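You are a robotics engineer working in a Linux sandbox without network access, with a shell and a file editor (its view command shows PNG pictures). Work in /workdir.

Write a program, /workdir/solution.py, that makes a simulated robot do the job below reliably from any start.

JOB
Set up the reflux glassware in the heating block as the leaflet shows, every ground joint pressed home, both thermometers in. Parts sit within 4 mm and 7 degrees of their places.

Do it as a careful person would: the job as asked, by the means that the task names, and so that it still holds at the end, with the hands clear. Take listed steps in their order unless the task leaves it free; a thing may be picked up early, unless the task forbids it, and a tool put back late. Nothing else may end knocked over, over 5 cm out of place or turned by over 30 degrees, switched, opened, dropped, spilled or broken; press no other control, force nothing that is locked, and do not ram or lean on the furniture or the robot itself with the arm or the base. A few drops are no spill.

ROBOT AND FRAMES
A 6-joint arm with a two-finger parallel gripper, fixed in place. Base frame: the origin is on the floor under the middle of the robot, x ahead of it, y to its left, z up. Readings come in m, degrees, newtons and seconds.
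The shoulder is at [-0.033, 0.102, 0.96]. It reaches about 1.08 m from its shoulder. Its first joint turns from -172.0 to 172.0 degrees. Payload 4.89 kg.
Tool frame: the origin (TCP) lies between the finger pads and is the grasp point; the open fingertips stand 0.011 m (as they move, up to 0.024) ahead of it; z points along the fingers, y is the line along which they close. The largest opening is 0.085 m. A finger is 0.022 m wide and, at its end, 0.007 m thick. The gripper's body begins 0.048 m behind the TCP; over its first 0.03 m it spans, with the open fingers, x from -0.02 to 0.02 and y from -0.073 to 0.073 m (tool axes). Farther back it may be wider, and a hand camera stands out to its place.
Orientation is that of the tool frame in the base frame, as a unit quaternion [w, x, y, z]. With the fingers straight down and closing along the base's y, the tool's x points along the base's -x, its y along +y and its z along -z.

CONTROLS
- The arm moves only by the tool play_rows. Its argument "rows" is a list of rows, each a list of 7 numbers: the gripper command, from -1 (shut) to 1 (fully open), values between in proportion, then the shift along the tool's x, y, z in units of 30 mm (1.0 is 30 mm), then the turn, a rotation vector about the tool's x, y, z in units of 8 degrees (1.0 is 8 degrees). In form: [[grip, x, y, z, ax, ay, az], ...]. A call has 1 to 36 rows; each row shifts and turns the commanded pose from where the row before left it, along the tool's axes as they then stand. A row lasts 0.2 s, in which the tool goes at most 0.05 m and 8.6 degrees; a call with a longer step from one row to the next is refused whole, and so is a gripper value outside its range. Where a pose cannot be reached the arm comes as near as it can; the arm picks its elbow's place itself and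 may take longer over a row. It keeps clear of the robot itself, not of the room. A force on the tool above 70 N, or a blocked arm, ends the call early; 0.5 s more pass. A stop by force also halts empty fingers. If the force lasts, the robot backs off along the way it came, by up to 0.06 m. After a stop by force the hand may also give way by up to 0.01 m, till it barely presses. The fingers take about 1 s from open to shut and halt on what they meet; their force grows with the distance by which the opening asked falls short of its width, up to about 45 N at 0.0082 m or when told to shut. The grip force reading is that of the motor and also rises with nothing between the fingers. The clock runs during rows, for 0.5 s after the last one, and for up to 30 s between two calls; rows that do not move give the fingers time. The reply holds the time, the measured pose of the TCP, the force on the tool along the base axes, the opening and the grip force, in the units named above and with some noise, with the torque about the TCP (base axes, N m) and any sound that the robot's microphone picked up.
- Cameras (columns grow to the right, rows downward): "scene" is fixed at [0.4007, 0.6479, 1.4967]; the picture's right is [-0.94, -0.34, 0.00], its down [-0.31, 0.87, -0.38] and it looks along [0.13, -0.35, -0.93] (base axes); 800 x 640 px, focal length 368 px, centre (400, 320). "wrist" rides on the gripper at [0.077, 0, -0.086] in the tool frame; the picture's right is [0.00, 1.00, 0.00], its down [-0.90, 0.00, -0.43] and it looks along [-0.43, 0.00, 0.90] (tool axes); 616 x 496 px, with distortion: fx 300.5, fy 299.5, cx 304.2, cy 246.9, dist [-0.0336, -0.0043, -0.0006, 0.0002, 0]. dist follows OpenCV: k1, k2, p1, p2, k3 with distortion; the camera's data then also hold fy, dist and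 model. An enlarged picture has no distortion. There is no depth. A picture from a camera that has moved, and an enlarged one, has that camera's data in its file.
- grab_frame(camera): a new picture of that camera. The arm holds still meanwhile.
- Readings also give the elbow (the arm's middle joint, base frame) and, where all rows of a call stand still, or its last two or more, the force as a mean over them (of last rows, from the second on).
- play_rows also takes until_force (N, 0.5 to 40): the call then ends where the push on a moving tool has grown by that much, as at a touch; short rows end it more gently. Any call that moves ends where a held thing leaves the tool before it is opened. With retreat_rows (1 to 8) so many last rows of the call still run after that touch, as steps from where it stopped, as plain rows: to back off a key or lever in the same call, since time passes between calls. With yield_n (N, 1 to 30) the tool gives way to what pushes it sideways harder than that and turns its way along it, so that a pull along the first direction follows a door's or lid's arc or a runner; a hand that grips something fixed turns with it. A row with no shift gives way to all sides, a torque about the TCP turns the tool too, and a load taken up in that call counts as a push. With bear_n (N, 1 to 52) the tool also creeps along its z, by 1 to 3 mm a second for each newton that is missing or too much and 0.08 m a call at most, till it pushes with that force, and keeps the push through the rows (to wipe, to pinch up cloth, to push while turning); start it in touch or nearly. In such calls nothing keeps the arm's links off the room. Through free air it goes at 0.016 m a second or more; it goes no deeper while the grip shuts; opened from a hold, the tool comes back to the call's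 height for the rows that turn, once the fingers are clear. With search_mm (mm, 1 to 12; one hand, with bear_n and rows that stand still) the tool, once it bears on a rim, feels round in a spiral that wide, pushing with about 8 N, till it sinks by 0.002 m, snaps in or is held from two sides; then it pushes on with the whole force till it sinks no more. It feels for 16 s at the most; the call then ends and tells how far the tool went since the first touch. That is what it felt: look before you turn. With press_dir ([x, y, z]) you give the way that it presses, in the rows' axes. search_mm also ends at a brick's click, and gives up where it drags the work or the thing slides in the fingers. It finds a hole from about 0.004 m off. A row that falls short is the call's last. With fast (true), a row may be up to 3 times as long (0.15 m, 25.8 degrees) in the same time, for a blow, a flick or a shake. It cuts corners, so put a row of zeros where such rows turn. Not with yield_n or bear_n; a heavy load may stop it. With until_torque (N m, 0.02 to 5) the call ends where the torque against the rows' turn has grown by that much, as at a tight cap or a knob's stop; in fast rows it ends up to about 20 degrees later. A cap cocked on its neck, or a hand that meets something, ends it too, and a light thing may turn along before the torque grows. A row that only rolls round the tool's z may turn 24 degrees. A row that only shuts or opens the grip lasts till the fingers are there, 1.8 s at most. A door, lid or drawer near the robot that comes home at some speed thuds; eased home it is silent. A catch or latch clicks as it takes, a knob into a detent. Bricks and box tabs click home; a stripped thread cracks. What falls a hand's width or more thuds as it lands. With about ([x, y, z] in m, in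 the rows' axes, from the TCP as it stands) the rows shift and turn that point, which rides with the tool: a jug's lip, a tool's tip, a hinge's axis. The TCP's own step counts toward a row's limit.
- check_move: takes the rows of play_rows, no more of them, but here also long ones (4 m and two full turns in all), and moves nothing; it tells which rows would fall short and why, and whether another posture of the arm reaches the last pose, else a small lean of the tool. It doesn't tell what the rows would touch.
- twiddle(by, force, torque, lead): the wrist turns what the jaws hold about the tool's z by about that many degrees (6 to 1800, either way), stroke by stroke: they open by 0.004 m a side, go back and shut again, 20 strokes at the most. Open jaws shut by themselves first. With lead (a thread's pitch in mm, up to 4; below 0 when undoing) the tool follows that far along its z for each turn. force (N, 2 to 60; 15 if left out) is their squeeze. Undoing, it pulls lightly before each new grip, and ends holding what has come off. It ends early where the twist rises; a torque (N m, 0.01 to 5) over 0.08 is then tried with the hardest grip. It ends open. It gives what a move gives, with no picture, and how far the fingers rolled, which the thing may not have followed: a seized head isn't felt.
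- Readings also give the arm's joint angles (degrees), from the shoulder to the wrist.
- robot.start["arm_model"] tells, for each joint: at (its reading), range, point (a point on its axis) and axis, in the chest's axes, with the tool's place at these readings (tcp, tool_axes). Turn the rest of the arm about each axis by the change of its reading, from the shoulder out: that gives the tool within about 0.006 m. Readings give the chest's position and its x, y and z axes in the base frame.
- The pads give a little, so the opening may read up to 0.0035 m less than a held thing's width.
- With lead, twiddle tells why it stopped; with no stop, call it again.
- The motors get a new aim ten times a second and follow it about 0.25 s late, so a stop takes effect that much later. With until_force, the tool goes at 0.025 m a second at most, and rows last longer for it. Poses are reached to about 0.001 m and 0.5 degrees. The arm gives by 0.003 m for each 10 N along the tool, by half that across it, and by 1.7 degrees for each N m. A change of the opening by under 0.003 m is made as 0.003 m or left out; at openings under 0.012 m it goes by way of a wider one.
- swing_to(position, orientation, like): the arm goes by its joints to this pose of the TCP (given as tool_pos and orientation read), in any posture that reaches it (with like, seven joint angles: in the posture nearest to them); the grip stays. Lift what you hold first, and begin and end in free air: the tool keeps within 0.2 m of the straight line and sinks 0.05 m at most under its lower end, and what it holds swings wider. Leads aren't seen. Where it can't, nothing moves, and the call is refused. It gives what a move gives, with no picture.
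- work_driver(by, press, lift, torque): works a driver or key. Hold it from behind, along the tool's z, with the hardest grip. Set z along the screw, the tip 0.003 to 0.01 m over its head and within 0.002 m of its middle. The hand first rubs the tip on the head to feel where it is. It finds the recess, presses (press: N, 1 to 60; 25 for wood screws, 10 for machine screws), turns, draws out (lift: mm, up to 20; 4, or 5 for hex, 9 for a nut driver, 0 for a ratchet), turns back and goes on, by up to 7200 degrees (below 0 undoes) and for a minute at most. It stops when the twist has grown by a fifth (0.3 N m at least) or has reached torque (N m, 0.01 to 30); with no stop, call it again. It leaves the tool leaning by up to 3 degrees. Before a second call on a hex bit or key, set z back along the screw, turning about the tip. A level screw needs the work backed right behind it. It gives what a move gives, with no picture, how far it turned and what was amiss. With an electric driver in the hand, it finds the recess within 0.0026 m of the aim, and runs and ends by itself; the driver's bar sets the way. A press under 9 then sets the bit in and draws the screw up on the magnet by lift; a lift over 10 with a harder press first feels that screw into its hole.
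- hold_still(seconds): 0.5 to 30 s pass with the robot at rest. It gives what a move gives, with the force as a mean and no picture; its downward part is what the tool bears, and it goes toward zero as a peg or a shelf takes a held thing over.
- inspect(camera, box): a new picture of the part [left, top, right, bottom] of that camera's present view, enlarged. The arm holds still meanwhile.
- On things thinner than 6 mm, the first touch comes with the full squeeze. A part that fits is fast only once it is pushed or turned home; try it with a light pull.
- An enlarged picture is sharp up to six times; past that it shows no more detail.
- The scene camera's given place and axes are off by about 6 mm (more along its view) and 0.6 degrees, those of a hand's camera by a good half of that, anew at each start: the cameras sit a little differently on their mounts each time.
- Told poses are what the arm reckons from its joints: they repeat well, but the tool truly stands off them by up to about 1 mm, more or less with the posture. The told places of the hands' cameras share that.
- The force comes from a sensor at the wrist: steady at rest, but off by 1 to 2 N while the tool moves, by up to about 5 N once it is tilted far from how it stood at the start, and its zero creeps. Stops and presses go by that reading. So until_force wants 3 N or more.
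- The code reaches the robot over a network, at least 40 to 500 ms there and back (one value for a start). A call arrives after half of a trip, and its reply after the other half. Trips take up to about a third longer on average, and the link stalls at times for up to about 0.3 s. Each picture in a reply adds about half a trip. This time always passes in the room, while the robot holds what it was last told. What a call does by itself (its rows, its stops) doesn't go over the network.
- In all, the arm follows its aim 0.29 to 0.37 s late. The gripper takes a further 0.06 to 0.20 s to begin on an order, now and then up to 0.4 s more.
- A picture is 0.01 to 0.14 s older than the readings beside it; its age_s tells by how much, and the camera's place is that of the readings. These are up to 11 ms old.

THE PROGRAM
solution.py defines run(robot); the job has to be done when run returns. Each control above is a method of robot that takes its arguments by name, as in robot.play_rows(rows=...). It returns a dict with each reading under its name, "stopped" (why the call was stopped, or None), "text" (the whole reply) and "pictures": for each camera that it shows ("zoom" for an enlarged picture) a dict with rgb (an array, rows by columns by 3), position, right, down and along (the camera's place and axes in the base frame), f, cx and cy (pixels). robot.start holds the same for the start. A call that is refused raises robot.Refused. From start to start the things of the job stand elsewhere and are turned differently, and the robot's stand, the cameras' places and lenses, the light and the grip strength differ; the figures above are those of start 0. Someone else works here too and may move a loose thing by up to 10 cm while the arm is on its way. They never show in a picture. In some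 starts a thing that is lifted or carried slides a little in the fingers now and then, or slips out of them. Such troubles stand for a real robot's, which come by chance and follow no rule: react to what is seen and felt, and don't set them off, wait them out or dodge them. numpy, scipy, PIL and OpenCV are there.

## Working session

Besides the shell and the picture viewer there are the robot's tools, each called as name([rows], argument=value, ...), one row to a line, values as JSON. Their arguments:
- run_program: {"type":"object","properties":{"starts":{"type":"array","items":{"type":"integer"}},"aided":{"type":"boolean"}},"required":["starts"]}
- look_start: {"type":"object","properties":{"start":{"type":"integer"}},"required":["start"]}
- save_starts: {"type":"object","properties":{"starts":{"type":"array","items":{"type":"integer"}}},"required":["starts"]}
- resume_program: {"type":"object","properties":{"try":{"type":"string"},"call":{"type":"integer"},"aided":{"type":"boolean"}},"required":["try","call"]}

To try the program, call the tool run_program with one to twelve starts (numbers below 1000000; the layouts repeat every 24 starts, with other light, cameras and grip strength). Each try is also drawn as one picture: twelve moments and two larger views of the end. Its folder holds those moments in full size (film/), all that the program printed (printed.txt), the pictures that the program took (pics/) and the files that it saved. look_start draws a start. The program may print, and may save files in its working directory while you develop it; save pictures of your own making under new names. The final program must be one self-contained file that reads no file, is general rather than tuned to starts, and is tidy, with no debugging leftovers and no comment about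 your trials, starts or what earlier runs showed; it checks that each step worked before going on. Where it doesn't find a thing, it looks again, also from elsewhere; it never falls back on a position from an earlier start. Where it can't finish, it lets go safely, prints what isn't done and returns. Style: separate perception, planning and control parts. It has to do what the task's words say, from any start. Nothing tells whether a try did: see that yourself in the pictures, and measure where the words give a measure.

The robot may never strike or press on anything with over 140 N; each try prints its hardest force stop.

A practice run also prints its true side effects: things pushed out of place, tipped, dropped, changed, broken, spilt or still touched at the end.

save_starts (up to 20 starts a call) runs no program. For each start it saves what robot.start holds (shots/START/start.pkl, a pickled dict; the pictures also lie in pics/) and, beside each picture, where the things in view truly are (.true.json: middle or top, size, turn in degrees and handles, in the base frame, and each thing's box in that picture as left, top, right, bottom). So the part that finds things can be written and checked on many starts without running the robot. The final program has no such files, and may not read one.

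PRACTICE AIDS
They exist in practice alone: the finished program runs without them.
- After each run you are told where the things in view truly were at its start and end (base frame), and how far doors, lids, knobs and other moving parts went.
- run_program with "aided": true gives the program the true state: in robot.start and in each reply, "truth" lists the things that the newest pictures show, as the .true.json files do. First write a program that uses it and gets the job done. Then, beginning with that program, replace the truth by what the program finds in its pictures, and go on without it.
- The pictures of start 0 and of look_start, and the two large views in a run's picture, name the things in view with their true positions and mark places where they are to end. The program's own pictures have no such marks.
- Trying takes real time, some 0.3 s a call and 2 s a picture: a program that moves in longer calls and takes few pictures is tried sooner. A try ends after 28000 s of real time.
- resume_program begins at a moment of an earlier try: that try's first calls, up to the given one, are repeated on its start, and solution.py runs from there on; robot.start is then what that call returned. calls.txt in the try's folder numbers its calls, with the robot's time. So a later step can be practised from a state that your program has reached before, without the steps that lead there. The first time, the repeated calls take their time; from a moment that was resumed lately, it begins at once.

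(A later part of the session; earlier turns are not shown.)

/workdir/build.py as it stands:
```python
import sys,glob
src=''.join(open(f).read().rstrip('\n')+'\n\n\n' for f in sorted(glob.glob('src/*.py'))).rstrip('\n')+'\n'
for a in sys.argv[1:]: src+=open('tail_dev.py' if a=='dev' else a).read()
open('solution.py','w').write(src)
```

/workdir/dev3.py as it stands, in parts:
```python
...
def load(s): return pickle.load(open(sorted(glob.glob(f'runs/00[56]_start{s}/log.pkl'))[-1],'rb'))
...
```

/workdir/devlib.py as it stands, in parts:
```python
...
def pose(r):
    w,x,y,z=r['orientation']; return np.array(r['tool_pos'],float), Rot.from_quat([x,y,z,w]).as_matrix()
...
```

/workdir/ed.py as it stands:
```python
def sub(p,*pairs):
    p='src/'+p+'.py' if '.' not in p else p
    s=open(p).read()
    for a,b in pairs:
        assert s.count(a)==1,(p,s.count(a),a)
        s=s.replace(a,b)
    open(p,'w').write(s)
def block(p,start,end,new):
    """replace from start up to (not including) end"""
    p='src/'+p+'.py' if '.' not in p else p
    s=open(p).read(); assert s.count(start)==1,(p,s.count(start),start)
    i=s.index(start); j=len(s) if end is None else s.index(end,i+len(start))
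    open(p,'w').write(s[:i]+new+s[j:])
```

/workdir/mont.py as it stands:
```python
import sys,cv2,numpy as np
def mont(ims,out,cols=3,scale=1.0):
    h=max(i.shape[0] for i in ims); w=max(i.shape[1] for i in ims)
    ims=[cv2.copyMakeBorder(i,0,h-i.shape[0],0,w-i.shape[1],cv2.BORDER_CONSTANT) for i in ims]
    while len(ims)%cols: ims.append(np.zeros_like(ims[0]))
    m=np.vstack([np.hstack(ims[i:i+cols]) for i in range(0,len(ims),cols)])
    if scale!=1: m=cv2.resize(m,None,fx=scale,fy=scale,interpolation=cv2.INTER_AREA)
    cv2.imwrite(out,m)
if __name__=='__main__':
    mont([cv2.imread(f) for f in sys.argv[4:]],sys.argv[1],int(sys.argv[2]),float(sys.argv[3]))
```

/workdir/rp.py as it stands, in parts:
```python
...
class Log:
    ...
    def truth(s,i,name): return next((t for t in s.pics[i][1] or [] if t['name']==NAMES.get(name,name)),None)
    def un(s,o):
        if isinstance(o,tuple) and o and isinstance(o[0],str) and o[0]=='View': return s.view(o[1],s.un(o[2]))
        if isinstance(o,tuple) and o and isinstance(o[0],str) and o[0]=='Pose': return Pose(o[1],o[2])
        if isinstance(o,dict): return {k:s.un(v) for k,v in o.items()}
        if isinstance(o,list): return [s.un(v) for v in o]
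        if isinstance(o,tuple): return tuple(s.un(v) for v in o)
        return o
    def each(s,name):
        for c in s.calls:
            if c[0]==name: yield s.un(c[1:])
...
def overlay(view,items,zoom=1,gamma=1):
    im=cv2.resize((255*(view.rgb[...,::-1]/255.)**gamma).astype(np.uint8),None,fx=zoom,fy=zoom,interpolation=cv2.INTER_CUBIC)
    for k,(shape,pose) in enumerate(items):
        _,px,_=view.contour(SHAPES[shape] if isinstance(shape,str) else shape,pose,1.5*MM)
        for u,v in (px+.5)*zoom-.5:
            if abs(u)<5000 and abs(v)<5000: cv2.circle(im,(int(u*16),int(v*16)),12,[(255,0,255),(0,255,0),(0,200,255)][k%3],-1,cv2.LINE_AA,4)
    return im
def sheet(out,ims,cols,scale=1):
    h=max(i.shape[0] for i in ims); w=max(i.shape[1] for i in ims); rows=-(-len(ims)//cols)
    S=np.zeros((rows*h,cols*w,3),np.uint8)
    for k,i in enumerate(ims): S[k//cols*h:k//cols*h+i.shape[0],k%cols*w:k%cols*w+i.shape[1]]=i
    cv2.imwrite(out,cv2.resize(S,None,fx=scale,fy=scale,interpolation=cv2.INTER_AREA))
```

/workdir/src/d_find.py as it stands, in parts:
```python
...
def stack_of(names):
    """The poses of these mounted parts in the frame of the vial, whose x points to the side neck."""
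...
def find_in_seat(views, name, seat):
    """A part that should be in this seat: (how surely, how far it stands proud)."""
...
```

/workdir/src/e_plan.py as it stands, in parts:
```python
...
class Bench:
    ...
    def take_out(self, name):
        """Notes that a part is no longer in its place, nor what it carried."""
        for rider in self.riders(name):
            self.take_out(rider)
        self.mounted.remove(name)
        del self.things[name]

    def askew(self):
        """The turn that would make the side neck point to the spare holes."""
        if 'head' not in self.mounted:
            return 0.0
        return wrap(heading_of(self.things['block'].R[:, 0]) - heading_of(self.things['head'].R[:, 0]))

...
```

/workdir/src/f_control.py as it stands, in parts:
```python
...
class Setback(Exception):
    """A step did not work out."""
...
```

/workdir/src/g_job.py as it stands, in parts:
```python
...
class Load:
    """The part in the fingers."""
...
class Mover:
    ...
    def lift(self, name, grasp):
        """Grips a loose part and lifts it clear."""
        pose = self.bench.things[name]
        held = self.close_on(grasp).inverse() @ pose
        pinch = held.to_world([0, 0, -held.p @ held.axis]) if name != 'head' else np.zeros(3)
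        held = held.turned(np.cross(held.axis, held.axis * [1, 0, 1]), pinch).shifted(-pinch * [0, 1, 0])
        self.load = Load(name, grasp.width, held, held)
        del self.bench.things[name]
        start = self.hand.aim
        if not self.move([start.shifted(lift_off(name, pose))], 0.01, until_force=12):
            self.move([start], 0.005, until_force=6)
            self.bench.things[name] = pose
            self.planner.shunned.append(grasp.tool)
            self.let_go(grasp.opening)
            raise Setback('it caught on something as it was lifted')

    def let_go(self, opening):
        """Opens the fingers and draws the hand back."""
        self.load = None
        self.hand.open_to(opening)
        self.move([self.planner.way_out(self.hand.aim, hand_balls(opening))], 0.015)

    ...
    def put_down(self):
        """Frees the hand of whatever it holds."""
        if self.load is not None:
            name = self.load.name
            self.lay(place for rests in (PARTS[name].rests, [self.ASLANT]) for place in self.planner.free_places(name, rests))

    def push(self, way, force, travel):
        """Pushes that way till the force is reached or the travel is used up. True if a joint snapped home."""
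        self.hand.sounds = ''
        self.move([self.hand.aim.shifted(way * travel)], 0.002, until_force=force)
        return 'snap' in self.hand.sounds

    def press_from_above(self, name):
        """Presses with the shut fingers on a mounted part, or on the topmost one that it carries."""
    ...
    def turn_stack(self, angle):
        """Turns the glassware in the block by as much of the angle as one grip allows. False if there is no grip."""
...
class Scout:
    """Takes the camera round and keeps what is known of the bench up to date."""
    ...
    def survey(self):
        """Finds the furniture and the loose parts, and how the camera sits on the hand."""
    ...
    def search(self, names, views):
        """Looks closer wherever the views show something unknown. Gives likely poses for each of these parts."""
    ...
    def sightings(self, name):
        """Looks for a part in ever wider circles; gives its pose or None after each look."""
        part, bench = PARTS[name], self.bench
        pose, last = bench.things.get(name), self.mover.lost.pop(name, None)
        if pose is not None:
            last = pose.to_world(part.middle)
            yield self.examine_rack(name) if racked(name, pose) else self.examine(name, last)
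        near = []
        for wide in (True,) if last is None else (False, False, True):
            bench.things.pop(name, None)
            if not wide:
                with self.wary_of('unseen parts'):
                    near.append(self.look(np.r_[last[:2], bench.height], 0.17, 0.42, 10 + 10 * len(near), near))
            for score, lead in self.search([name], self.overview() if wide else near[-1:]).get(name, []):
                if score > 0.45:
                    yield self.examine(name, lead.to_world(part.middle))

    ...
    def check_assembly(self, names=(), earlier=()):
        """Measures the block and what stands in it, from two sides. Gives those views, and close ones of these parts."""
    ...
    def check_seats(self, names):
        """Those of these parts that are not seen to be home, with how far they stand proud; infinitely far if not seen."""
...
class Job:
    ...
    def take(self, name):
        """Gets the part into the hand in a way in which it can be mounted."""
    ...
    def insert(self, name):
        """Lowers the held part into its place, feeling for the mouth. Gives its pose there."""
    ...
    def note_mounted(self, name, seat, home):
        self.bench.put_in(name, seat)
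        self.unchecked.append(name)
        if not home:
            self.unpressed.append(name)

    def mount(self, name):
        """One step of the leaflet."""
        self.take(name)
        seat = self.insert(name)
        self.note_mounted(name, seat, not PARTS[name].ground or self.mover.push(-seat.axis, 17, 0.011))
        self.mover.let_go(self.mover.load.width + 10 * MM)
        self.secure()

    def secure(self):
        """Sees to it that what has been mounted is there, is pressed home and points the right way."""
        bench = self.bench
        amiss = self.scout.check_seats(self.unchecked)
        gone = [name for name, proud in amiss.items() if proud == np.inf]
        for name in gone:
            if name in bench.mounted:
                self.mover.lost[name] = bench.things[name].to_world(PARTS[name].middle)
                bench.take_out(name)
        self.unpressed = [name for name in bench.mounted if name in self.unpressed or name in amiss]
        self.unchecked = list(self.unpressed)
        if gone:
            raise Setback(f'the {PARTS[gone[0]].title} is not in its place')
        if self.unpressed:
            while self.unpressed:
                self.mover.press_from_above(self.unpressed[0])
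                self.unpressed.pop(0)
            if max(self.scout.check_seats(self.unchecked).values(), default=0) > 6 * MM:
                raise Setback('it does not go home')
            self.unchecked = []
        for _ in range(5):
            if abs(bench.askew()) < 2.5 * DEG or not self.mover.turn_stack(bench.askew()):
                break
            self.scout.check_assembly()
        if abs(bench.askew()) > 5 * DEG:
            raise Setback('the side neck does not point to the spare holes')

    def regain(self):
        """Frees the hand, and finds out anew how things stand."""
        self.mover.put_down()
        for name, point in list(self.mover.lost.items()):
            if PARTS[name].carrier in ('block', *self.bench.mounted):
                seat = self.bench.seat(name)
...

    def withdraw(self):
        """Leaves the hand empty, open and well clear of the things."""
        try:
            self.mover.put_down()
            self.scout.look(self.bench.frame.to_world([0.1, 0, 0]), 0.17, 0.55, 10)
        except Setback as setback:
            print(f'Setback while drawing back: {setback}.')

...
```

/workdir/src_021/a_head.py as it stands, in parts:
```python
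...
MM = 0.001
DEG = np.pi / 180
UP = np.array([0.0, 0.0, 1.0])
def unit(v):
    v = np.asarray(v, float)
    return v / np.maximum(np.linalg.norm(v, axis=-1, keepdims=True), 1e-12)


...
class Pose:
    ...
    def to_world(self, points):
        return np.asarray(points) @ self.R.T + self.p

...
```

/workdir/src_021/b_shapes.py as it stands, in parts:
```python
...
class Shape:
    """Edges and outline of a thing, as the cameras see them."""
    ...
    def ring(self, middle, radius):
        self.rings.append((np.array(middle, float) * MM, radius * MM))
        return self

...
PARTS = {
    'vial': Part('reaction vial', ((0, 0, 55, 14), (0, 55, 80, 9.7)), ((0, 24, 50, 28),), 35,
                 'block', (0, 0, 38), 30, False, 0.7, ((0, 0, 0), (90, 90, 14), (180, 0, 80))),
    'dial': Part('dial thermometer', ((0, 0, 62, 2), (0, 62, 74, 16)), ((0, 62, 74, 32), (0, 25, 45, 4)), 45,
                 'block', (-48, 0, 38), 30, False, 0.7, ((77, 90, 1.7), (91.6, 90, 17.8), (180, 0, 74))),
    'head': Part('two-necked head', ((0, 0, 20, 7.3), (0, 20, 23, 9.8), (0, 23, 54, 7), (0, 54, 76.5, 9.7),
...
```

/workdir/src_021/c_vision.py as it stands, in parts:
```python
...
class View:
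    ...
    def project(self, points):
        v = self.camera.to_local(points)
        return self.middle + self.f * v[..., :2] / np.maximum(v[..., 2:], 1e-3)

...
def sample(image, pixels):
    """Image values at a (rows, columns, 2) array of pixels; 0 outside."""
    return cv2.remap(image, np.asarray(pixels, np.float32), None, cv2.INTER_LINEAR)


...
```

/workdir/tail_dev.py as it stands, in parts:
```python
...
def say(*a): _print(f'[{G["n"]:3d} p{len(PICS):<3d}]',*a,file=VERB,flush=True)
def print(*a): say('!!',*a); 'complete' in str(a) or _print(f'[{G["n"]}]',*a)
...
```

```bash
cd /workdir && cat > e3.py <<'E'
from ed import *
block('g_job','    def mount(self, name):','    def withdraw(self):','''    def mount(self, name):
        """One step of the leaflet."""
        self.take(name)
        seat = self.insert(name)
        self.note_mounted(name, seat, not PARTS[name].ground or self.mover.push(-seat.axis, 17, 0.011))
        self.mover.let_go(self.mover.load.width + 10 * MM)
        self.secure()
        if name not in self.bench.mounted:
            raise Setback('it is not in its place')

    def confirm(self):
        """Looks at the unchecked parts. Those that are gone count as loose again; those that stand proud, as unpressed."""
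        bench = self.bench
        amiss = self.scout.check_seats(self.unchecked)
        for name, proud in amiss.items():
            if proud == np.inf and name in bench.mounted:
                self.mover.lost[name] = bench.things[name].to_world(PARTS[name].middle)
                bench.take_out(name)
        self.unpressed = [name for name in bench.mounted if name in self.unpressed or name in amiss]
        self.unchecked = list(self.unpressed)

    def press_home(self):
        while self.unpressed:
            self.mover.press_from_above(self.unpressed[0])
            self.unpressed.pop(0)
        if self.unchecked and max(self.scout.check_seats(self.unchecked).values(), default=0) > 6 * MM:
            raise Setback('it does not go home')
        self.unchecked = []

    def align(self):
        """Turns the glassware in the block till the side neck points to the spare holes."""
        for _ in range(5):
            if abs(self.bench.askew()) < 2.5 * DEG or not self.mover.turn_stack(self.bench.askew()):
                break
            self.scout.check_assembly()
        if abs(self.bench.askew()) > 5 * DEG:
            raise Setback('the side neck does not point to the spare holes')

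    def secure(self):
        """Sees to it that what has been mounted is there, is pressed home and points the right way."""
        self.confirm()
        self.press_home()
        self.align()

    def regain(self):
        """Frees the hand, and finds out anew how things stand. A part that is missing may have dropped into its place."""
        bench = self.bench
        self.mover.put_down()
        if not self.scout.surveyed:
            self.scout.survey()
        for name in [name for name in PARTS if name not in bench.mounted][:1]:
            seat, last = bench.seat(name), self.mover.lost.get(name)
            if name not in bench.things and last is not None and np.linalg.norm((last - seat.p)[:2]) < 0.03:
                self.note_mounted(name, seat, not PARTS[name].ground)
        if bench.mounted:
            self.secure()

    def work(self):
        """True once the job is done."""
        in_a_row = 0
        for _ in range(self.SETBACKS):
            step = 'the bench'
            try:
                self.regain()
                for name in PARTS:
                    if name not in self.bench.mounted:
                        step = f'the {PARTS[name].title}'
                        self.mount(name)
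                        in_a_row = 0
                step, self.unchecked = 'the finished set-up', list(PARTS)
                self.secure()
                if len(self.bench.mounted) < len(PARTS):
                    raise Setback('a part is missing')
                return True
            except Setback as setback:
                print(f'Setback with {step}: {setback}.')
                in_a_row += 1
                if in_a_row % 3 == 0:
                    self.scout.surveyed = False
        return False

''')
sub('g_job',("self.mover.lost.pop(name, None)\n","self.mover.lost.get(name)\n"),
("        self.load = Load(name, grasp.width, held, held)\n","        self.load = Load(name, grasp.width, held, held)\n        self.lost.pop(name, None)\n"))
E
python e3.py && python build.py dev && cat >> tail_dev.py <<'E'
# absent-seat scores
_cs=Scout.check_assembly
def _ca(s,names=(),earlier=()):
    nxt=[n for n in PARTS if n not in s.bench.mounted][:1]
    if not ABSENT or not nxt or not names: return _cs(s,names,earlier)
    n=nxt[0]; old=s.bench.things.get(n); P=s.picture; extra=[]; seen=[]
    def pic(point,radius):
        v=P(point,radius)
        if not any(np.allclose(v.told.p,p,atol=2e-3) for p in seen):
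            seen.append(v.told.p); part=PARTS[n]
            extra.append(P(s.bench.seat(n).to_world(UP*(part.depth*MM+part.length)/2),(part.length-part.depth*MM)/2+0.03))
        return v
    s.picture=pic
    try: r=_cs(s,names,earlier)
    finally: del s.picture
    say('ABSENT next:'); find_in_seat(extra,n,s.bench.seat(n))
    return r
Scout.check_assembly=_ca
ABSENT=True
E
python build.py dev
```

```text
(no output)
```

run_program(starts=[10,5,24,25,26,27], aided=true)

```text
start 10: the program ran to its end; ended at 1177 s after 544 calls; force stops 0; side effects: none; picture: runs/023_start10/film.png
truly, at the start (base frame, m): heating block middle [0.558, 0.432, 0.759], turned 45.0 degrees; reaction vial middle [0.67, 0.63, 0.78], turned 85.0 degrees; stem thermometer middle [0.822, 0.387, 0.831], turned -48.0 degrees; dial thermometer middle [0.663, 0.528, 0.75], turned 29.0 degrees; two-necked head middle [0.775, 0.299, 0.749], turned 146.0 degrees; thermometer adapter middle [0.733, 0.594, 0.751], turned 150.0 degrees; air condenser middle [0.459, 0.674, 0.811], turned -34.0 degrees; drying tube middle [0.451, 0.531, 0.75], turned 27.0 degrees; glassware stand middle [0.504, 0.643, 0.757], turned -34.0 degrees
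truly, at the end (base frame, m): heating block middle [0.558, 0.432, 0.759], turned 45.0 degrees; reaction vial middle [0.559, 0.432, 0.788], turned 6.0 degrees; stem thermometer middle [0.56, 0.434, 0.862], turned -2.0 degrees; dial thermometer middle [0.524, 0.397, 0.785], turned 155.0 degrees; two-necked head middle [0.574, 0.448, 0.849], turned 46.0 degrees; thermometer adapter middle [0.561, 0.434, 0.885], turned 164.0 degrees; air condenser middle [0.591, 0.465, 0.927], turned 33.0 degrees; drying tube middle [0.592, 0.467, 1.004], turned -173.0 degrees
[299] Setback with the air condenser: it does not go into its place.
[365] Setback with the air condenser: it was not found.
[544] snaps 4 END mounted 7 clock 1176 cpu 220

start 5: the program ran to its end; ended at 647 s after 317 calls; force stops 0; side effects: none; picture: runs/023_start5/film.png
truly, at the start (base frame, m): heating block middle [0.632, 0.429, 0.759], turned 37.0 degrees; reaction vial middle [0.577, 0.293, 0.78], turned 29.0 degrees; stem thermometer middle [0.899, 0.207, 0.831], turned -39.0 degrees; dial thermometer middle [0.745, 0.332, 0.757], turned 137.0 degrees; two-necked head middle [0.687, 0.25, 0.749], turned -157.0 degrees; thermometer adapter middle [0.492, 0.405, 0.751], turned -93.0 degrees; air condenser middle [0.533, 0.649, 0.811], turned -67.0 degrees; drying tube middle [0.737, 0.389, 0.75], turned -148.0 degrees
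truly, at the end (base frame, m): heating block middle [0.632, 0.429, 0.759], turned 37.0 degrees; reaction vial middle [0.633, 0.429, 0.788], turned 165.0 degrees; stem thermometer middle [0.635, 0.431, 0.862], turned -2.0 degrees; dial thermometer middle [0.595, 0.4, 0.785], turned 80.0 degrees; two-necked head middle [0.652, 0.442, 0.849], turned 35.0 degrees; thermometer adapter middle [0.636, 0.431, 0.885], turned 125.0 degrees; air condenser middle [0.671, 0.456, 0.927], turned -12.0 degrees; drying tube middle [0.673, 0.458, 1.004], turned -123.0 degrees
[317] snaps 4 END mounted 7 clock 647 cpu 114

start 24: the program ran to its end; ended at 740 s after 327 calls; force stops 0; side effects: none; picture: runs/023_start24/film.png
truly, at the start (base frame, m): heating block middle [0.509, 0.442, 0.759], turned 108.0 degrees; reaction vial middle [0.416, 0.623, 0.78], turned -129.0 degrees; stem thermometer middle [0.794, 0.431, 0.831], turned -50.0 degrees; dial thermometer middle [0.603, 0.292, 0.757], turned -163.0 degrees; two-necked head middle [0.825, 0.225, 0.749], turned -57.0 degrees; thermometer adapter middle [0.421, 0.547, 0.751], turned -104.0 degrees; air condenser middle [0.451, 0.731, 0.811], turned -11.0 degrees; drying tube middle [0.659, 0.591, 0.75], turned -61.0 degrees
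truly, at the end (base frame, m): heating block middle [0.509, 0.442, 0.759], turned 108.0 degrees; reaction vial middle [0.509, 0.443, 0.788], turned 26.0 degrees; stem thermometer middle [0.508, 0.445, 0.862], turned 40.0 degrees; dial thermometer middle [0.522, 0.397, 0.785], turned -126.0 degrees; two-necked head middle [0.501, 0.464, 0.849], turned 109.0 degrees; thermometer adapter middle [0.507, 0.446, 0.885], turned -30.0 degrees; air condenser middle [0.493, 0.487, 0.927], turned 96.0 degrees; drying tube middle [0.492, 0.489, 1.004], turned -161.0 degrees
[327] snaps 4 END mounted 7 clock 740 cpu 139

start 25: the program ran to its end; ended at 689 s after 319 calls; force stops 0; side effects: none; picture: runs/023_start25/film.png
truly, at the start (base frame, m): heating block middle [0.606, 0.464, 0.759], turned -136.0 degrees; reaction vial middle [0.317, 0.798, 0.78], turned -55.0 degrees; stem thermometer middle [0.851, 0.407, 0.831], turned -47.0 degrees; dial thermometer middle [0.782, 0.254, 0.75], turned -91.0 degrees; two-necked head middle [0.726, 0.488, 0.749], turned 149.0 degrees; thermometer adapter middle [0.483, 0.628, 0.751], turned -163.0 degrees; air condenser middle [0.453, 0.795, 0.811], turned -38.0 degrees; drying tube middle [0.504, 0.493, 0.75], turned 25.0 degrees
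truly, at the end (base frame, m): heating block middle [0.606, 0.464, 0.759], turned -136.0 degrees; reaction vial middle [0.606, 0.464, 0.788], turned 6.0 degrees; stem thermometer middle [0.604, 0.461, 0.862], turned 175.0 degrees; dial thermometer middle [0.641, 0.496, 0.785], turned 124.0 degrees; two-necked head middle [0.59, 0.447, 0.849], turned -134.0 degrees; thermometer adapter middle [0.604, 0.461, 0.885], turned -34.0 degrees; air condenser middle [0.573, 0.43, 0.927], turned -84.0 degrees; drying tube middle [0.572, 0.429, 1.004], turned -14.0 degrees
[319] snaps 4 END mounted 7 clock 689 cpu 137

start 26: the program ran to its end; ended at 777 s after 344 calls; force stops 0; side effects: none; picture: runs/023_start26/film.png
truly, at the start (base frame, m): heating block middle [0.751, 0.187, 0.759], turned -80.0 degrees; reaction vial middle [0.616, 0.479, 0.78], turned -7.0 degrees; stem thermometer middle [0.815, 0.329, 0.831], turned -31.0 degrees; dial thermometer middle [0.93, 0.248, 0.757], turned 164.0 degrees; two-necked head middle [0.52, 0.468, 0.749], turned 36.0 degrees; thermometer adapter middle [0.432, 0.421, 0.751], turned -44.0 degrees; air condenser middle [0.512, 0.761, 0.811], turned -62.0 degrees; drying tube middle [0.397, 0.647, 0.75], turned -150.0 degrees
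truly, at the end (base frame, m): heating block middle [0.751, 0.187, 0.759], turned -80.0 degrees; reaction vial middle [0.751, 0.186, 0.788], turned -24.0 degrees; stem thermometer middle [0.754, 0.183, 0.862], turned -109.0 degrees; dial thermometer middle [0.742, 0.236, 0.785], turned 18.0 degrees; two-necked head middle [0.757, 0.163, 0.849], turned -79.0 degrees; thermometer adapter middle [0.754, 0.183, 0.885], turned 80.0 degrees; air condenser middle [0.763, 0.14, 0.927], turned -82.0 degrees; drying tube middle [0.765, 0.137, 1.003], turned 81.0 degrees
[344] snaps 4 END mounted 7 clock 777 cpu 152

start 27: the program ran to its end; ended at 823 s after 336 calls; force stops 0; side effects: none; picture: runs/023_start27/film.png
truly, at the start (base frame, m): heating block middle [0.467, 0.508, 0.759], turned 12.0 degrees; reaction vial middle [0.614, 0.288, 0.78], turned -63.0 degrees; stem thermometer middle [0.861, 0.387, 0.831], turned -56.0 degrees; dial thermometer middle [0.838, 0.195, 0.75], turned -53.0 degrees; two-necked head middle [0.701, 0.23, 0.749], turned -162.0 degrees; thermometer adapter middle [0.539, 0.414, 0.751], turned 68.0 degrees; air condenser middle [0.447, 0.78, 0.811], turned -58.0 degrees; drying tube middle [0.736, 0.537, 0.75], turned -126.0 degrees
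truly, at the end (base frame, m): heating block middle [0.467, 0.508, 0.759], turned 12.0 degrees; reaction vial middle [0.467, 0.508, 0.788], turned 144.0 degrees; stem thermometer middle [0.469, 0.508, 0.862], turned -44.0 degrees; dial thermometer middle [0.42, 0.499, 0.785], turned 73.0 degrees; two-necked head middle [0.489, 0.513, 0.849], turned 11.0 degrees; thermometer adapter middle [0.47, 0.509, 0.885], turned 100.0 degrees; air condenser middle [0.512, 0.517, 0.927], turned 12.0 degrees; drying tube middle [0.514, 0.518, 1.004], turned 110.0 degrees
[336] snaps 4 END mounted 7 clock 822 cpu 148
```

```bash
cd /workdir && sed -n '/== condenser/,/== tube/p' runs/023_start10/verbose.txt | cut -c1-190 | head -90
```

```text
[241 p88 ] == condenser clock 508 cpu 72
[245 p90 ]    refine condenser 0.91 err [-0.1 -0.3  0.1] tilt 0.2/0 0.1s
[245 p90 ]    grasp_to_mount condenser cost 0.0 lean 0 open 14 3.2s
[250 p91 ]    close_on [0.5 0.2 0. ] w 25.9 F [0.4 0.2 0.6] 0.0s
[254 p92 ]    find_stack lean [0.1 0.2] yaw 1.0 stem err [ 0.   1.  -0.3] tilt 0.2/0 0.4s
[254 p92 ]    report condenser 0.56 0.60 [ 0.1  0.7 -0.3] 0.0s
[256 p94 ]    find_in_hand condenser d [-0.5  0.3  3.8] [ 0.3 -0.3 -0. ] prior err [ 0.4  0.5 18.7] tilt 0.4/0 post err [ 0.3  0.3 22.5] tilt 0.2/0 0.7s
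[260 p94 ]    move touch(4) to seat [ 0.  -0.  23.2] F [0.6 0.6 0.9] w 25.2 0.0s
[262 p95 ]    find_stack lean [-0.2  0. ] yaw 0.5 stem err [ 0.1  1.1 -0.4] tilt 0.2/0 0.3s
[262 p95 ]    report condenser 0.54 0.56 [ 0.3  0.4 -0.1] 0.0s
[264 p97 ]    find_in_hand condenser d [-0.   0.5  0.2] [ 0.6 -0.4 -0. ] prior err [-0.3 -0.6 18.7] tilt 0.4/0 post err [ 0.  -0.4 18.9] tilt 0.5/0 0.5s
[268 p97 ]    move touch(4) to seat [-0.6 -0.4 19.8] F [0.7 0.4 0.8] w 25.2 0.0s
[270 p98 ]    find_stack lean [-0. -0.] yaw 0.8 stem err [ 0.2 -0.3 -0.4] tilt 0.0/0 0.4s
[270 p98 ]    report condenser 0.59 0.59 [-0.  -0.2 -0.1] 0.0s
[272 p100]    find_in_hand condenser d [-1.5  0.3  0.5] [ 0.3 -1.1 -0. ] prior err [-0.5 -0.3 18.4] tilt 0.9/1 post err [-0.7 -0.7 18.9] tilt 0.5/1 0.5s
[279 p100]    move touch(4) to seat [-0.1  0.5 19.6] F [0.4 0.3 0.5] w 25.2 0.0s
[281 p101]    find_stack lean [-0.5  0.3] yaw 0.2 stem err [ 0.7  1.5 -0.4] tilt 0.6/0 0.5s
[281 p101]    report condenser 0.54 0.55 [-0.4  0.4 -0. ] 0.0s
[283 p103]    find_in_hand condenser d [0.  0.4 0.4] [ 0.6 -0.  -0. ] prior err [-0.2  0.3 18.3] tilt 1.1/1 post err [-0.   0.2 18.7] tilt 1.1/1 0.5s
[290 p103]    move touch(4) to seat [ 1.9  0.4 19.7] F [0.7 0.6 1.1] w 25.2 0.0s
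[292 p104]    find_stack lean [-0.3  0.2] yaw -1.1 stem err [ 1.1  1.1 -0.4] tilt 0.4/0 0.5s
[292 p104]    report condenser 0.54 0.64 [ 0.8 -0.7 -0.1] 0.0s
[294 p106]    find_in_hand condenser d [-0.1  0.2  0.5] [ 0.3  0.  -0. ] prior err [-0.4  0.1 18.6] tilt 1.0/1 post err [-0.5  0.1 19.1] tilt 0.7/1 0.6s
[298 p106]    move touch(4) to seat [ 0.7 -0.4 20. ] F [0.3 0.7 0.7] w 25.2 0.0s
[299 p106] !! Setback with the air condenser: it does not go into its place.
[304 p106]    move touch(3) to seat [-259.8  204.4 -118.6] F [-0.7  0.7 -3.3] w 25.2 0.0s
[311 p108]    place_block err [ 0.2 -0.4 -0.2] tilt 0.0/0 yaw 44.5/45.0 0.0s
[311 p108]    find_stack lean [-0.3  0.1] yaw -1.3 stem err [ 1.4  0.2 -0.4] tilt 0.4/0 0.9s
[311 p108] == condenser clock 650 cpu 85
[313 p109]    find_on_bench condenser 0.19 0.12 0.10 err [-31.4 -19.6  44.3] tilt 180.0/90 0.2s
[315 p110]    unknown_spots 2 0.0s
[319 p112]    find_on_bench condenser 0.52 0.34 0.10 err [-0.1 -0.8 -0.2] tilt 90.0/90 0.6s
[321 p113]    find_on_bench condenser 0.62 0.45 0.22 err [-0.1 -0.7 -0.2] tilt 90.0/90 0.3s
[323 p114]    refine condenser 0.00 err [-4.2 63.3 -0.2] tilt 90.0/90 0.1s
[325 p115]    unknown_spots 5 0.1s
[335 p120]    find_on_bench condenser 0.38 0.32 0.28 err [-28.4  20.4  -0.2] tilt 90.0/90 1.1s
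[351 p128]    unknown_spots 6 0.4s
[363 p134]    find_on_bench condenser 0.54 0.36 0.28 err [-0.1 -0.9 -0.2] tilt 90.0/90 1.3s
[365 p135]    find_on_bench condenser 0.56 0.33 0.24 err [-0.6 -0.4 -0.2] tilt 90.0/90 0.3s
[365 p135] !! Setback with the air condenser: it was not found.
[381 p143]    find_all_furniture ['leaflet', 'block', 'low rack', 'high rack'] 17.5s
[381 p143]    place_block err [ 0.5 -0.6 -0.2] tilt 0.0/0 yaw 44.7/45.0 0.0s
[394 p149]    calibrate [-0.8 -1.4 -3.7] [ 0.3 -0.  -0.1] z 0.7399 err [ 0.  -0.5  0.1] tilt 0.0/0 yaw 44.6/45.0 0.76 0.72 0.76 0.68 0.84 0.70 0.9s
[394 p149]    place_block err [ 0.  -0.5  0.1] tilt 0.0/0 yaw 44.6/45.0 0.0s
[394 p149]    unknown_spots 8 0.1s
[410 p157]    find_on_bench tube 0.75 0.67 0.60 0.45 err [ 0.7 -0.6  0.6] tilt 90.0/90 4.6s
[414 p159]    place_block err [ 0.  -0.8  0.1] tilt 0.0/0 yaw 44.6/45.0 0.0s
[414 p159]    find_stack lean [-0.1  0. ] yaw -1.3 stem err [ 1.   0.2 -0.4] tilt 0.1/0 1.3s
[414 p159] == condenser clock 894 cpu 141
[418 p161]    refine condenser 0.00 err [158.2  -0.3  58.3] tilt 0.6/90 0.1s
[420 p162]    unknown_spots 2 0.1s
[424 p164]    find_on_bench condenser 0.39 0.32 0.28 err [-28.5  21.1   0.1] tilt 90.0/90 1.2s
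[426 p165]    unknown_spots 1 0.1s
[428 p166]    find_on_bench condenser 0.35 0.29 0.22 err [-23.4  16.6   0.1] tilt 90.0/90 0.7s
[444 p174]    unknown_spots 3 0.6s
[450 p177]    find_on_bench condenser 0.47 0.26 0.24 err [-0.  -0.8  0. ] tilt 90.0/90 1.3s
[452 p178]    find_on_bench condenser 0.61 0.39 0.30 err [ 0.  -0.6  0. ] tilt 90.0/90 0.4s
[454 p179]    refine condenser 0.63 err [-0.  -0.6  0. ] tilt 90.0/90 0.2s
[454 p179]    grasp_to_mount condenser cost 0.3 lean 38 open 14 1.5s
[459 p180]    close_on [-0.1 -0.5  0.1] w 25.2 F [-0.7  0.8 -1.8] 0.0s
[462 p181]    find_stack lean [0.  0.1] yaw -1.0 stem err [ 1.2  0.5 -0.5] tilt 0.1/0 0.7s
[462 p181]    report condenser 0.67 0.69 [ 0.2  0.5 -0.2] 0.0s
[464 p183]    find_in_hand condenser d [ 0.2 -0.1  0.7] [-0.1  0.1  0.1] prior err [ 0.   0.1 -1.1] tilt 0.5/0 post err [ 0.1  0.2 -0.5] tilt 0.3/0 1.2s
[469 p183]    move touch(4) to seat [0.1 0.3 1.1] F [2.3 0.2 1.1] w 25.2 0.0s
[470 p183]    heard snap
[481 p189]    place_block err [ 0.4 -0.4  0. ] tilt 0.0/0 yaw 44.6/45.0 0.0s
[481 p189]    find_stack lean [0.7 1.2] yaw -2.5 condenser err [-0.1 -0.3  0.5] tilt 1.4/1 2.8s
[481 p189] ABSENT next:
[481 p189]    find_in_seat tube 0.12 proud -1.5 err [141.9 -66.6 254.2] tilt 1.4/90 0.1s
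[481 p189]    find_in_seat condenser 0.52 proud -0.0 err [-0.1 -0.3  0.5] tilt 1.4/1 0.1s
[481 p189] == tube clock 1036 cpu 172
```

```bash
cd /workdir && cat > st.py <<'E'
import sys,glob,re,collections,numpy as np
R=collections.defaultdict(list); tries=[]
for pat in sys.argv[1:]:
  for f in sorted(glob.glob(f'runs/{pat}*/verbose.txt')):
    ab=False; t=collections.Counter()
    for l in open(f):
        w=l[10:].split()
        if not w: continue
        if w[0]==']': w=w[1:]
        if w[0]=='ABSENT': ab=True
        if w[0]=='find_in_seat': R['absent' if ab else 'seat',w[1]].append(float(w[2])); ab or R['proud',w[1]].append(float(w[4])); ab=False
        if w[0]=='report':
            R['carrier',w[1]].append(float(w[2])); R['gain',w[1]].append(float(w[3])-float(w[2])); R['shift',w[1]].append(np.linalg.norm(np.array(re.search(r'\[([^\[]*)\] \S+$',l).group(1).split(),float)))
        if w[0]=='find_in_hand': t[w[1]]+=1
        if w[0] in('turn_stack','press_from_above'): t[w[0]+w[1]]+=2
    print(f.split('/')[1],{k:v for k,v in t.items() if v>1})
for k in sorted(R): v=np.sort(R[k]); print(k,len(v),np.round(v if len(v)<9 else np.r_[v[:3],np.median(v),v[-3:]],2))
E
python st.py 023
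```

```text
023_start10 {'dial': 2, 'turn_stack40.3': 2, 'condenser': 6, 'turn_stack2.9': 2}
023_start24 {'dial': 3, 'turn_stack-4.4': 2}
023_start25 {}
023_start26 {'turn_stack50.3': 2, 'turn_stack4.1': 2}
023_start27 {'press_from_abovehead': 2, 'turn_stack-2.5': 2}
023_start5 {'turn_stack19.9': 2, 'tube': 2}
('absent', 'adapter') 7 [0.11 0.18 0.21 0.24 0.28 0.34 0.36]
('absent', 'condenser') 6 [-0.02  0.    0.03  0.06  0.14  0.21]
('absent', 'dial') 6 [0.04 0.13 0.14 0.16 0.23 0.27]
('absent', 'head') 6 [-0.    0.07  0.11  0.12  0.19  0.22]
('absent', 'stem') 6 [0.08 0.1  0.1  0.12 0.12 0.17]
('absent', 'tube') 6 [0.1  0.12 0.25 0.31 0.34 0.35]
('carrier', 'adapter') 6 [0.43 0.57 0.58 0.63 0.64 0.66]
('carrier', 'condenser') 11 [0.54 0.54 0.54 0.59 0.68 0.71 0.74]
('carrier', 'dial') 9 [0.73 0.77 0.78 0.8  0.8  0.81 0.82]
('carrier', 'head') 6 [0.5  0.66 0.68 0.68 0.7  0.7 ]
('carrier', 'stem') 6 [0.57 0.68 0.69 0.71 0.71 0.73]
('carrier', 'tube') 7 [0.45 0.51 0.54 0.7  0.72 0.76 0.79]
('carrier', 'vial') 6 [0.9  0.9  0.91 0.92 0.93 0.93]
('gain', 'adapter') 6 [0.01 0.01 0.02 0.02 0.03 0.05]
('gain', 'condenser') 11 [0.   0.01 0.01 0.02 0.06 0.07 0.1 ]
('gain', 'dial') 9 [0.   0.   0.   0.01 0.01 0.01 0.04]
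('gain', 'head') 6 [-0.01  0.    0.    0.01  0.05  0.08]
('gain', 'stem') 6 [0.   0.   0.01 0.01 0.02 0.04]
('gain', 'tube') 7 [0.   0.   0.01 0.02 0.05 0.05 0.09]
('gain', 'vial') 6 [0.   0.   0.   0.   0.01 0.01]
('proud', 'adapter') 12 [0.   0.1  0.1  0.15 0.2  0.3  0.4 ]
('proud', 'condenser') 12 [-0.3 -0.2 -0.2  0.  -0.   0.1  0.2]
('proud', 'dial') 12 [-0.7 -0.2 -0.2  0.1  0.7  0.7  1.5]
('proud', 'head') 13 [-0.3 -0.1 -0.   0.1  0.3  0.4  0.5]
('proud', 'stem') 12 [-0.8 -0.5 -0.5 -0.2 -0.1  0.  -0. ]
('proud', 'tube') 12 [0.1 0.1 0.2 0.5 0.7 0.8 0.8]
('proud', 'vial') 12 [-0.4 -0.2 -0.1  0.1  0.1  0.1  0.5]
('seat', 'adapter') 12 [0.81 0.84 1.09 1.27 1.33 1.35 1.37]
('seat', 'condenser') 12 [0.52 0.59 0.62 0.77 0.84 0.84 0.84]
('seat', 'dial') 12 [1.02 1.06 1.07 1.23 1.26 1.27 1.33]
('seat', 'head') 13 [1.1  1.17 1.23 1.38 1.52 1.58 1.59]
('seat', 'stem') 12 [0.66 0.78 0.93 1.   1.05 1.05 1.1 ]
('seat', 'tube') 12 [1.06 1.12 1.16 1.21 1.32 1.38 1.38]
('seat', 'vial') 12 [0.6  0.62 0.64 0.8  0.99 1.02 1.06]
('shift', 'adapter') 6 [0.32 0.49 0.57 0.77 0.95 1.02]
('shift', 'condenser') 11 [0.22 0.46 0.46 0.57 0.85 1.07 1.08]
('shift', 'dial') 9 [0.14 0.22 0.28 0.32 1.17 1.25 1.44]
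('shift', 'head') 6 [0.1  0.28 0.28 0.3  0.63 1.06]
('shift', 'stem') 6 [0.2  0.32 0.5  0.57 0.6  0.92]
('shift', 'tube') 7 [0.37 0.37 0.81 0.83 0.85 1.02 1.83]
('shift', 'vial') 6 [0.   0.1  0.14 0.22 0.36 0.45]
```

```bash
cd /workdir && for s in 10 24; do sed -n '/== dial/,/== head/p' runs/023_start$s/verbose.txt | grep -v "ABS\|place_b\|find_stack" | cut -c1-170; done; sed -n '/== head/,/== adapter/p' runs/023_start27/verbose.txt | grep -v "ABS\|place_b\|find_stack" | cut -c1-170; sed -n '/== tube/,$p' runs/023_start5/verbose.txt | grep "touch\|in_hand\|report" | cut -c1-170
```

```text
[ 74 p32 ] == dial clock 166 cpu 37
[ 76 p33 ]    find_on_bench dial 1.09 0.68 0.36 0.32 err [ 0.7 -0.7 -0.2] tilt 77.0/77 0.4s
[ 78 p34 ]    refine dial 1.11 err [ 0.6 -0.6 -0.2] tilt 77.0/77 0.1s
[ 78 p34 ]    grasp_to_mount dial cost 0.3 lean 40 open 14 1.5s
[ 83 p35 ]    close_on [0.1 0.  0. ] w 31.7 F [ 1.  -0.6  1. ] 0.0s
[ 86 p36 ]    report dial 0.78 0.79 [-0.3 -0.1 -0. ] 0.0s
[ 88 p38 ]    find_in_hand dial d [ 0.2 -0.  -0.7] [-0.2 -0.1  0.2] prior err [0.4 0.1 0.4] tilt 0.3/0 post err [ 0.4  0.1 -0.4] tilt 0.4/0 0.5s
[ 95 p38 ]    move touch(4) to seat [ 0.1 -0.6 32. ] F [ 1.9 -0.8  0.9] w 31.7 0.0s
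[ 97 p39 ]    report dial 0.80 0.80 [ 0.1  0.1 -0. ] 0.0s
[ 99 p41 ]    find_in_hand dial d [ 0.1 -5.5 -3.2] [ 0.  -4.2 -0. ] prior err [-0.3 -1.5  1.9] tilt 0.5/5 post err [ 0.4  1.2 -1.5] tilt 4.1/5 0.4s
[104 p41 ]    move touch(4) to seat [ 0.5  0.4 -0.7] F [ 1.9 -0.1  0.9] w 31.7 0.0s
[115 p47 ]    find_in_seat head 0.22 proud 12.2 err [-202.3  146.8   99.5] tilt 0.9/90 yaw 44.6/146.0 0.2s
[115 p47 ]    find_in_seat dial 1.18 proud -0.1 err [-0.4  0.8 -0.2] tilt 0.0/1 0.1s
[115 p47 ] == head clock 241 cpu 44
[ 87 p40 ] == dial clock 216 cpu 63
[ 89 p41 ]    find_on_bench dial 1.20 0.91 0.55 0.54 err [ 0.3 -0.1 -1.4] tilt 91.6/92 0.3s
[ 91 p42 ]    refine dial 1.19 err [ 0.3 -0.4 -1.4] tilt 91.6/92 0.2s
[ 91 p42 ]    grasp_to_mount dial cost 0.8 lean 47 open 14 1.5s
[ 96 p43 ]    close_on [ 0.  -0.3 -0.3] w 31.5 F [ 0.7 -0.5 -0.5] 0.0s
[ 99 p44 ]    report dial 0.81 0.82 [-0.8  1.2  0. ] 0.0s
[101 p46 ]    find_in_hand dial d [ 0.5  0.3 -0.7] [-0.2  0.2  0.2] prior err [-1.4  1.3 -0.5] tilt 0.3/1 post err [-1.5  1.  -1.1] tilt 0.7/1 0.4s
[105 p46 ]    move touch(4) to seat [-0.2  0.  30.2] F [ 0.1 -0.7  1.2] w 31.5 0.0s
[107 p47 ]    report dial 0.82 0.82 [-0.4  1.1 -0. ] 0.0s
[109 p49 ]    find_in_hand dial d [ 0.4  0.3 -0.7] [-0.2  0.3  0.2] prior err [-1.3  1.6 -0.8] tilt 0.5/1 post err [-1.4  1.4 -1.5] tilt 0.3/1 0.5s
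[113 p49 ]    move touch(4) to seat [ 0.7 -0.8 30.2] F [-0.2  0.1  0.9] w 31.5 0.0s
[115 p50 ]    report dial 0.80 0.80 [-0.6  1.1 -0. ] 0.0s
[117 p52 ]    find_in_hand dial d [ 0.5  0.9 -0.8] [-0.3  0.8  0.3] prior err [-1.   1.3 -1. ] tilt 0.4/1 post err [-0.8  0.9 -1.9] tilt 0.8/1 0.5s
[123 p52 ]    move touch(4) to seat [-0.5  0.9  0.1] F [-0.4 -1.4  0.9] w 31.5 0.0s
[134 p58 ]    find_in_seat head 0.19 proud 12.5 err [-321.9  235.8   99.1] tilt 0.6/90 yaw 108.0/-57.0 0.1s
[134 p58 ]    find_in_seat dial 1.25 proud 0.2 err [ 0.9 -0.7 -1.2] tilt 0.0/4 0.1s
[134 p58 ] == head clock 305 cpu 70
[116 p51 ] == head clock 303 cpu 71
[118 p52 ]    find_on_bench head 1.22 0.35 0.33 0.27 err [ 0.1 -0.1  0.7] tilt 90.0/90 yaw -161.6/-162.0 0.5s
[120 p53 ]    refine head 1.22 err [0.1 0.1 0.7] tilt 90.0/90 yaw -161.7/-162.0 0.2s
[120 p53 ]    grasp_to_mount head cost 0.8 lean 38 open 14 0.7s
[125 p54 ]    close_on [ 0.5  0.2 -0.2] w 19.2 F [-1.7 -0.3 -2. ] 0.0s
[128 p55 ]    report head 0.70 0.71 [-0.2 -0.2  0. ] 0.0s
[130 p57 ]    find_in_hand head d [-0.2 -0.3  0.6] [-0.3 -0.1  0.2] prior err [ 0.3  0.2 -0.5] tilt 0.2/0 yaw 12.5/12.0 post err [-0.  -0.3  0.3] tilt 0.3/0 yaw 12.0/12.0
[135 p57 ]    move touch(4) to seat [-0.  -0.2  1.8] F [-1.4 -0.1 -0.9] w 19.2 0.0s
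[137 p57 ]    move touch(17) to seat [ 0.2 -0.4  1.7] F [-0.8  0.3  1.1] w 19.2 0.0s
[148 p63 ]    find_in_seat adapter 0.24 proud -1.9 err [-72.8  92.9 134.3] tilt 0.2/90 0.1s
[148 p63 ]    find_in_seat head 1.49 proud 0.5 err [-0.2 -0.3  0.2] tilt 0.2/0 yaw 13.0/13.0 0.1s
[151 p63 ]    move touch(4)  F [0.3 0.2 1.4] w 0.0 0.0s
[152 p63 ]    heard snap
[152 p63 ]    move touch(25)  F [-0.1 -0.2  2.1] w 0.0 0.0s
[153 p63 ]    press_from_above head 0.5s
[162 p69 ]    find_in_seat adapter 0.21 proud -2.4 err [-72.4  93.3 133.5] tilt 0.1/90 0.1s
[162 p69 ]    find_in_seat head 1.59 proud -0.1 err [0.1 0.1 0.2] tilt 0.1/0 yaw 13.2/13.0 0.0s
[162 p69 ] == adapter clock 408 cpu 80
[271 p100]    report tube 0.45 0.47 [ 0.2  0.8 -0.2] 0.0s
[273 p102]    find_in_hand tube d [ 0.2 -8.3 -1.1] [0.1 6.7 0.3] prior err [0.2 0.1 0.1] tilt 1.7/2 post err [ 2.2  3.1 -1.4] tilt 5.2/2 0.2s
[277 p102]    move touch(4) to seat [ 0.7  0.8 18.6] F [0.4 1.5 0.3] w 20.7 0.0s
[279 p103]    report tube 0.51 0.56 [ 0.6  0.8 -0.2] 0.0s
[281 p105]    find_in_hand tube d [ 0.2  0.3 -0.6] [0.1 0.4 0.2] prior err [ 0.9 -0.2  0.4] tilt 8.1/8 post err [ 0.4 -0.7 -0.2] tilt 7.7/8 0.3s
[286 p105]    move touch(4) to seat [0.5 0.3 1.5] F [0.9 1.7 0.9] w 20.7 0.0s
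[288 p105]    move touch(17) to seat [0.8 0.6 0. ] F [0.6 1.3 1.3] w 20.7 0.0s
```

```bash
cd /workdir && cat > t1.py <<'E'
from rp import *
L=Log('023_start10')
ims=[]
a,k,r=[c for c in L.each('refine') if c[0][1]=='condenser'][-1]
for v in a[0]: ims.append(overlay(v,[('condenser',r[1])],1,0.7))
a,k,r=[c for c in L.each('find_in_hand') if c[0][1]=='condenser'][0]
ims.append(overlay(a[0][0],[('condenser',a[2]@a[3])],1,0.7))
a,k,r=[c for c in L.each('find_in_seat') if c[0][1]=='condenser'][-1]
ims.append(overlay(a[0][0],[('condenser',a[2])],1,0.7))
sheet('v/a.png',ims,2)
E
python t1.py
```

```text
(no output)
```

View /workdir/v/a.png

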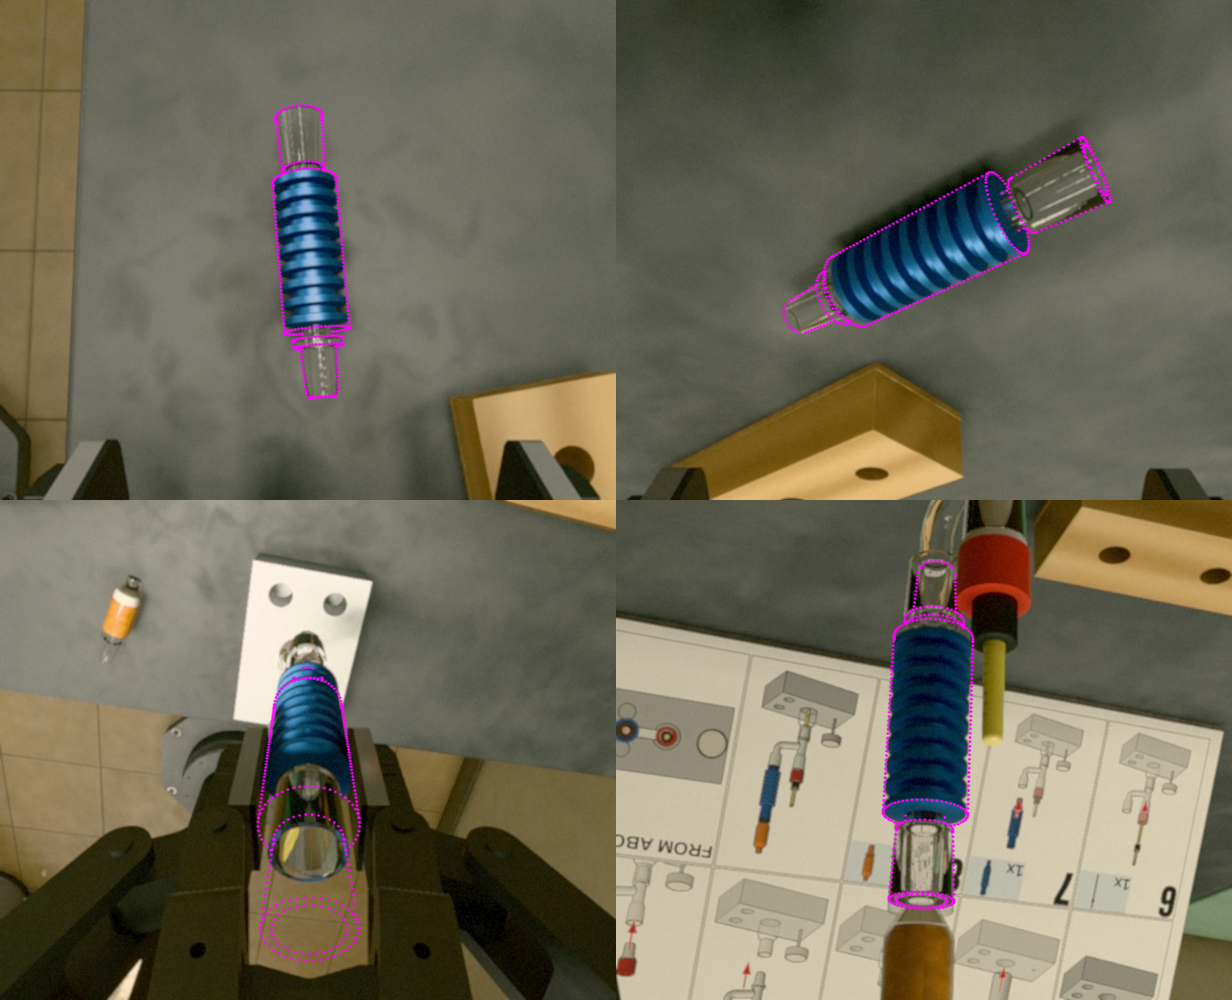

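```bash
cd /workdir && cat > t1.py <<'E'
from rp import *
L=Log('023_start10')
ims=[]
def rect(v,pose,top,surface=0):
    side=unit(np.cross(pose.axis,v.camera.p-pose.p)); front=np.cross(side,pose.axis)
    z,y=np.meshgrid(np.arange(top,top-90,-0.1),np.arange(-15,15.01,0.1),indexing='ij')
    P=pose.p+z[...,None]*MM*pose.axis+y[...,None]*MM*side+np.sqrt(np.maximum(surface**2-y**2,0))[...,None]*MM*front
    im=sample(v.rgb,v.project(P)); im=(255*(im[...,::-1]/255.)**0.6).astype(np.uint8)
    for zz in range(top-85,top,5): cv2.putText(im,str(zz),(0,(top-zz)*10),0,.4,(0,255,255)); im[(top-zz)*10,::5]=(0,255,255)
    return im
a,k,r=[c for c in L.each('refine') if c[0][1]=='condenser'][-1]
for v in a[0]: ims.append(rect(v,r[1],100,13))
a,k,r=[c for c in L.each('refine') if c[0][1]=='condenser'][0]
for v in a[0]: ims.append(rect(v,r[1],100,13))
a,k,r=[c for c in L.each('find_in_hand') if c[0][1]=='condenser'][-1]
ims.append(rect(a[0][0],a[2]@r,100,13))
sheet('v/a.png',ims,5)
L=Log('023_start5')
a,k,r=[c for c in L.each('find_in_hand') if c[0][1]=='tube'][0]
S=Shape().ring((0,0,71),4.8).ring((0,0,64.5),10.4).ring((0,0,68.5),6.5)
cv2.imwrite('v/b.png',np.hstack([overlay(a[0][0],it,3,0.7)[270:1050,700:1180] for it in ([],[('tube',a[2]@a[3]),(S,a[2]@a[3])],[('tube',a[2]@r)])]))
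E
python t1.py; cat > t4.py <<'E'
from rp import *
out=[]
for d in sorted(sum([glob.glob(f'runs/{p}*') for p in sys.argv[1:]],[])):
    L=Log(d); st=None
    for c in L.calls:
        if c[0]=='find_stack' and len(c[1][0])==1: st=L.un(c[1:])
        if c[0]=='find_in_hand' and st:
            a,k,r=L.un(c[1:]); name=a[1]; car=PARTS[name].carrier; (views,names,known,_),_,found=st; st=None
            if a[5] is not None: continue
            i=a[0][0].index; t=L.truth(i,name); tc=L.truth(views[0].index,car) or L.truth(i,car)
            if not tc: continue
            y=unit(a[2].R[:,1]*[1,1,0]); B=np.array([y,np.cross(UP,y)])
            e=(a[2]@r).to_world(PARTS[name].middle)-t['centre']
            rel=stack_of(names)[car]
            es=[B@(e-((v@rel).to_world(PARTS[car].middle)-tc['centre']))/MM for v in (known,found)]
            out.append(np.r_[es[0],es[1]])
out=np.array(out); print(len(out),'rms known side/along, found side/along',np.sqrt((np.clip(out,-2,2)**2).mean(0)),'half',np.sqrt((np.clip((out[:,:2]+out[:,2:])/2,-2,2)**2).mean(0)))
E
python t4.py 023
```

```text
31 rms known side/along, found side/along [0.52 0.7  0.47 0.78] half [0.45 0.71]
```

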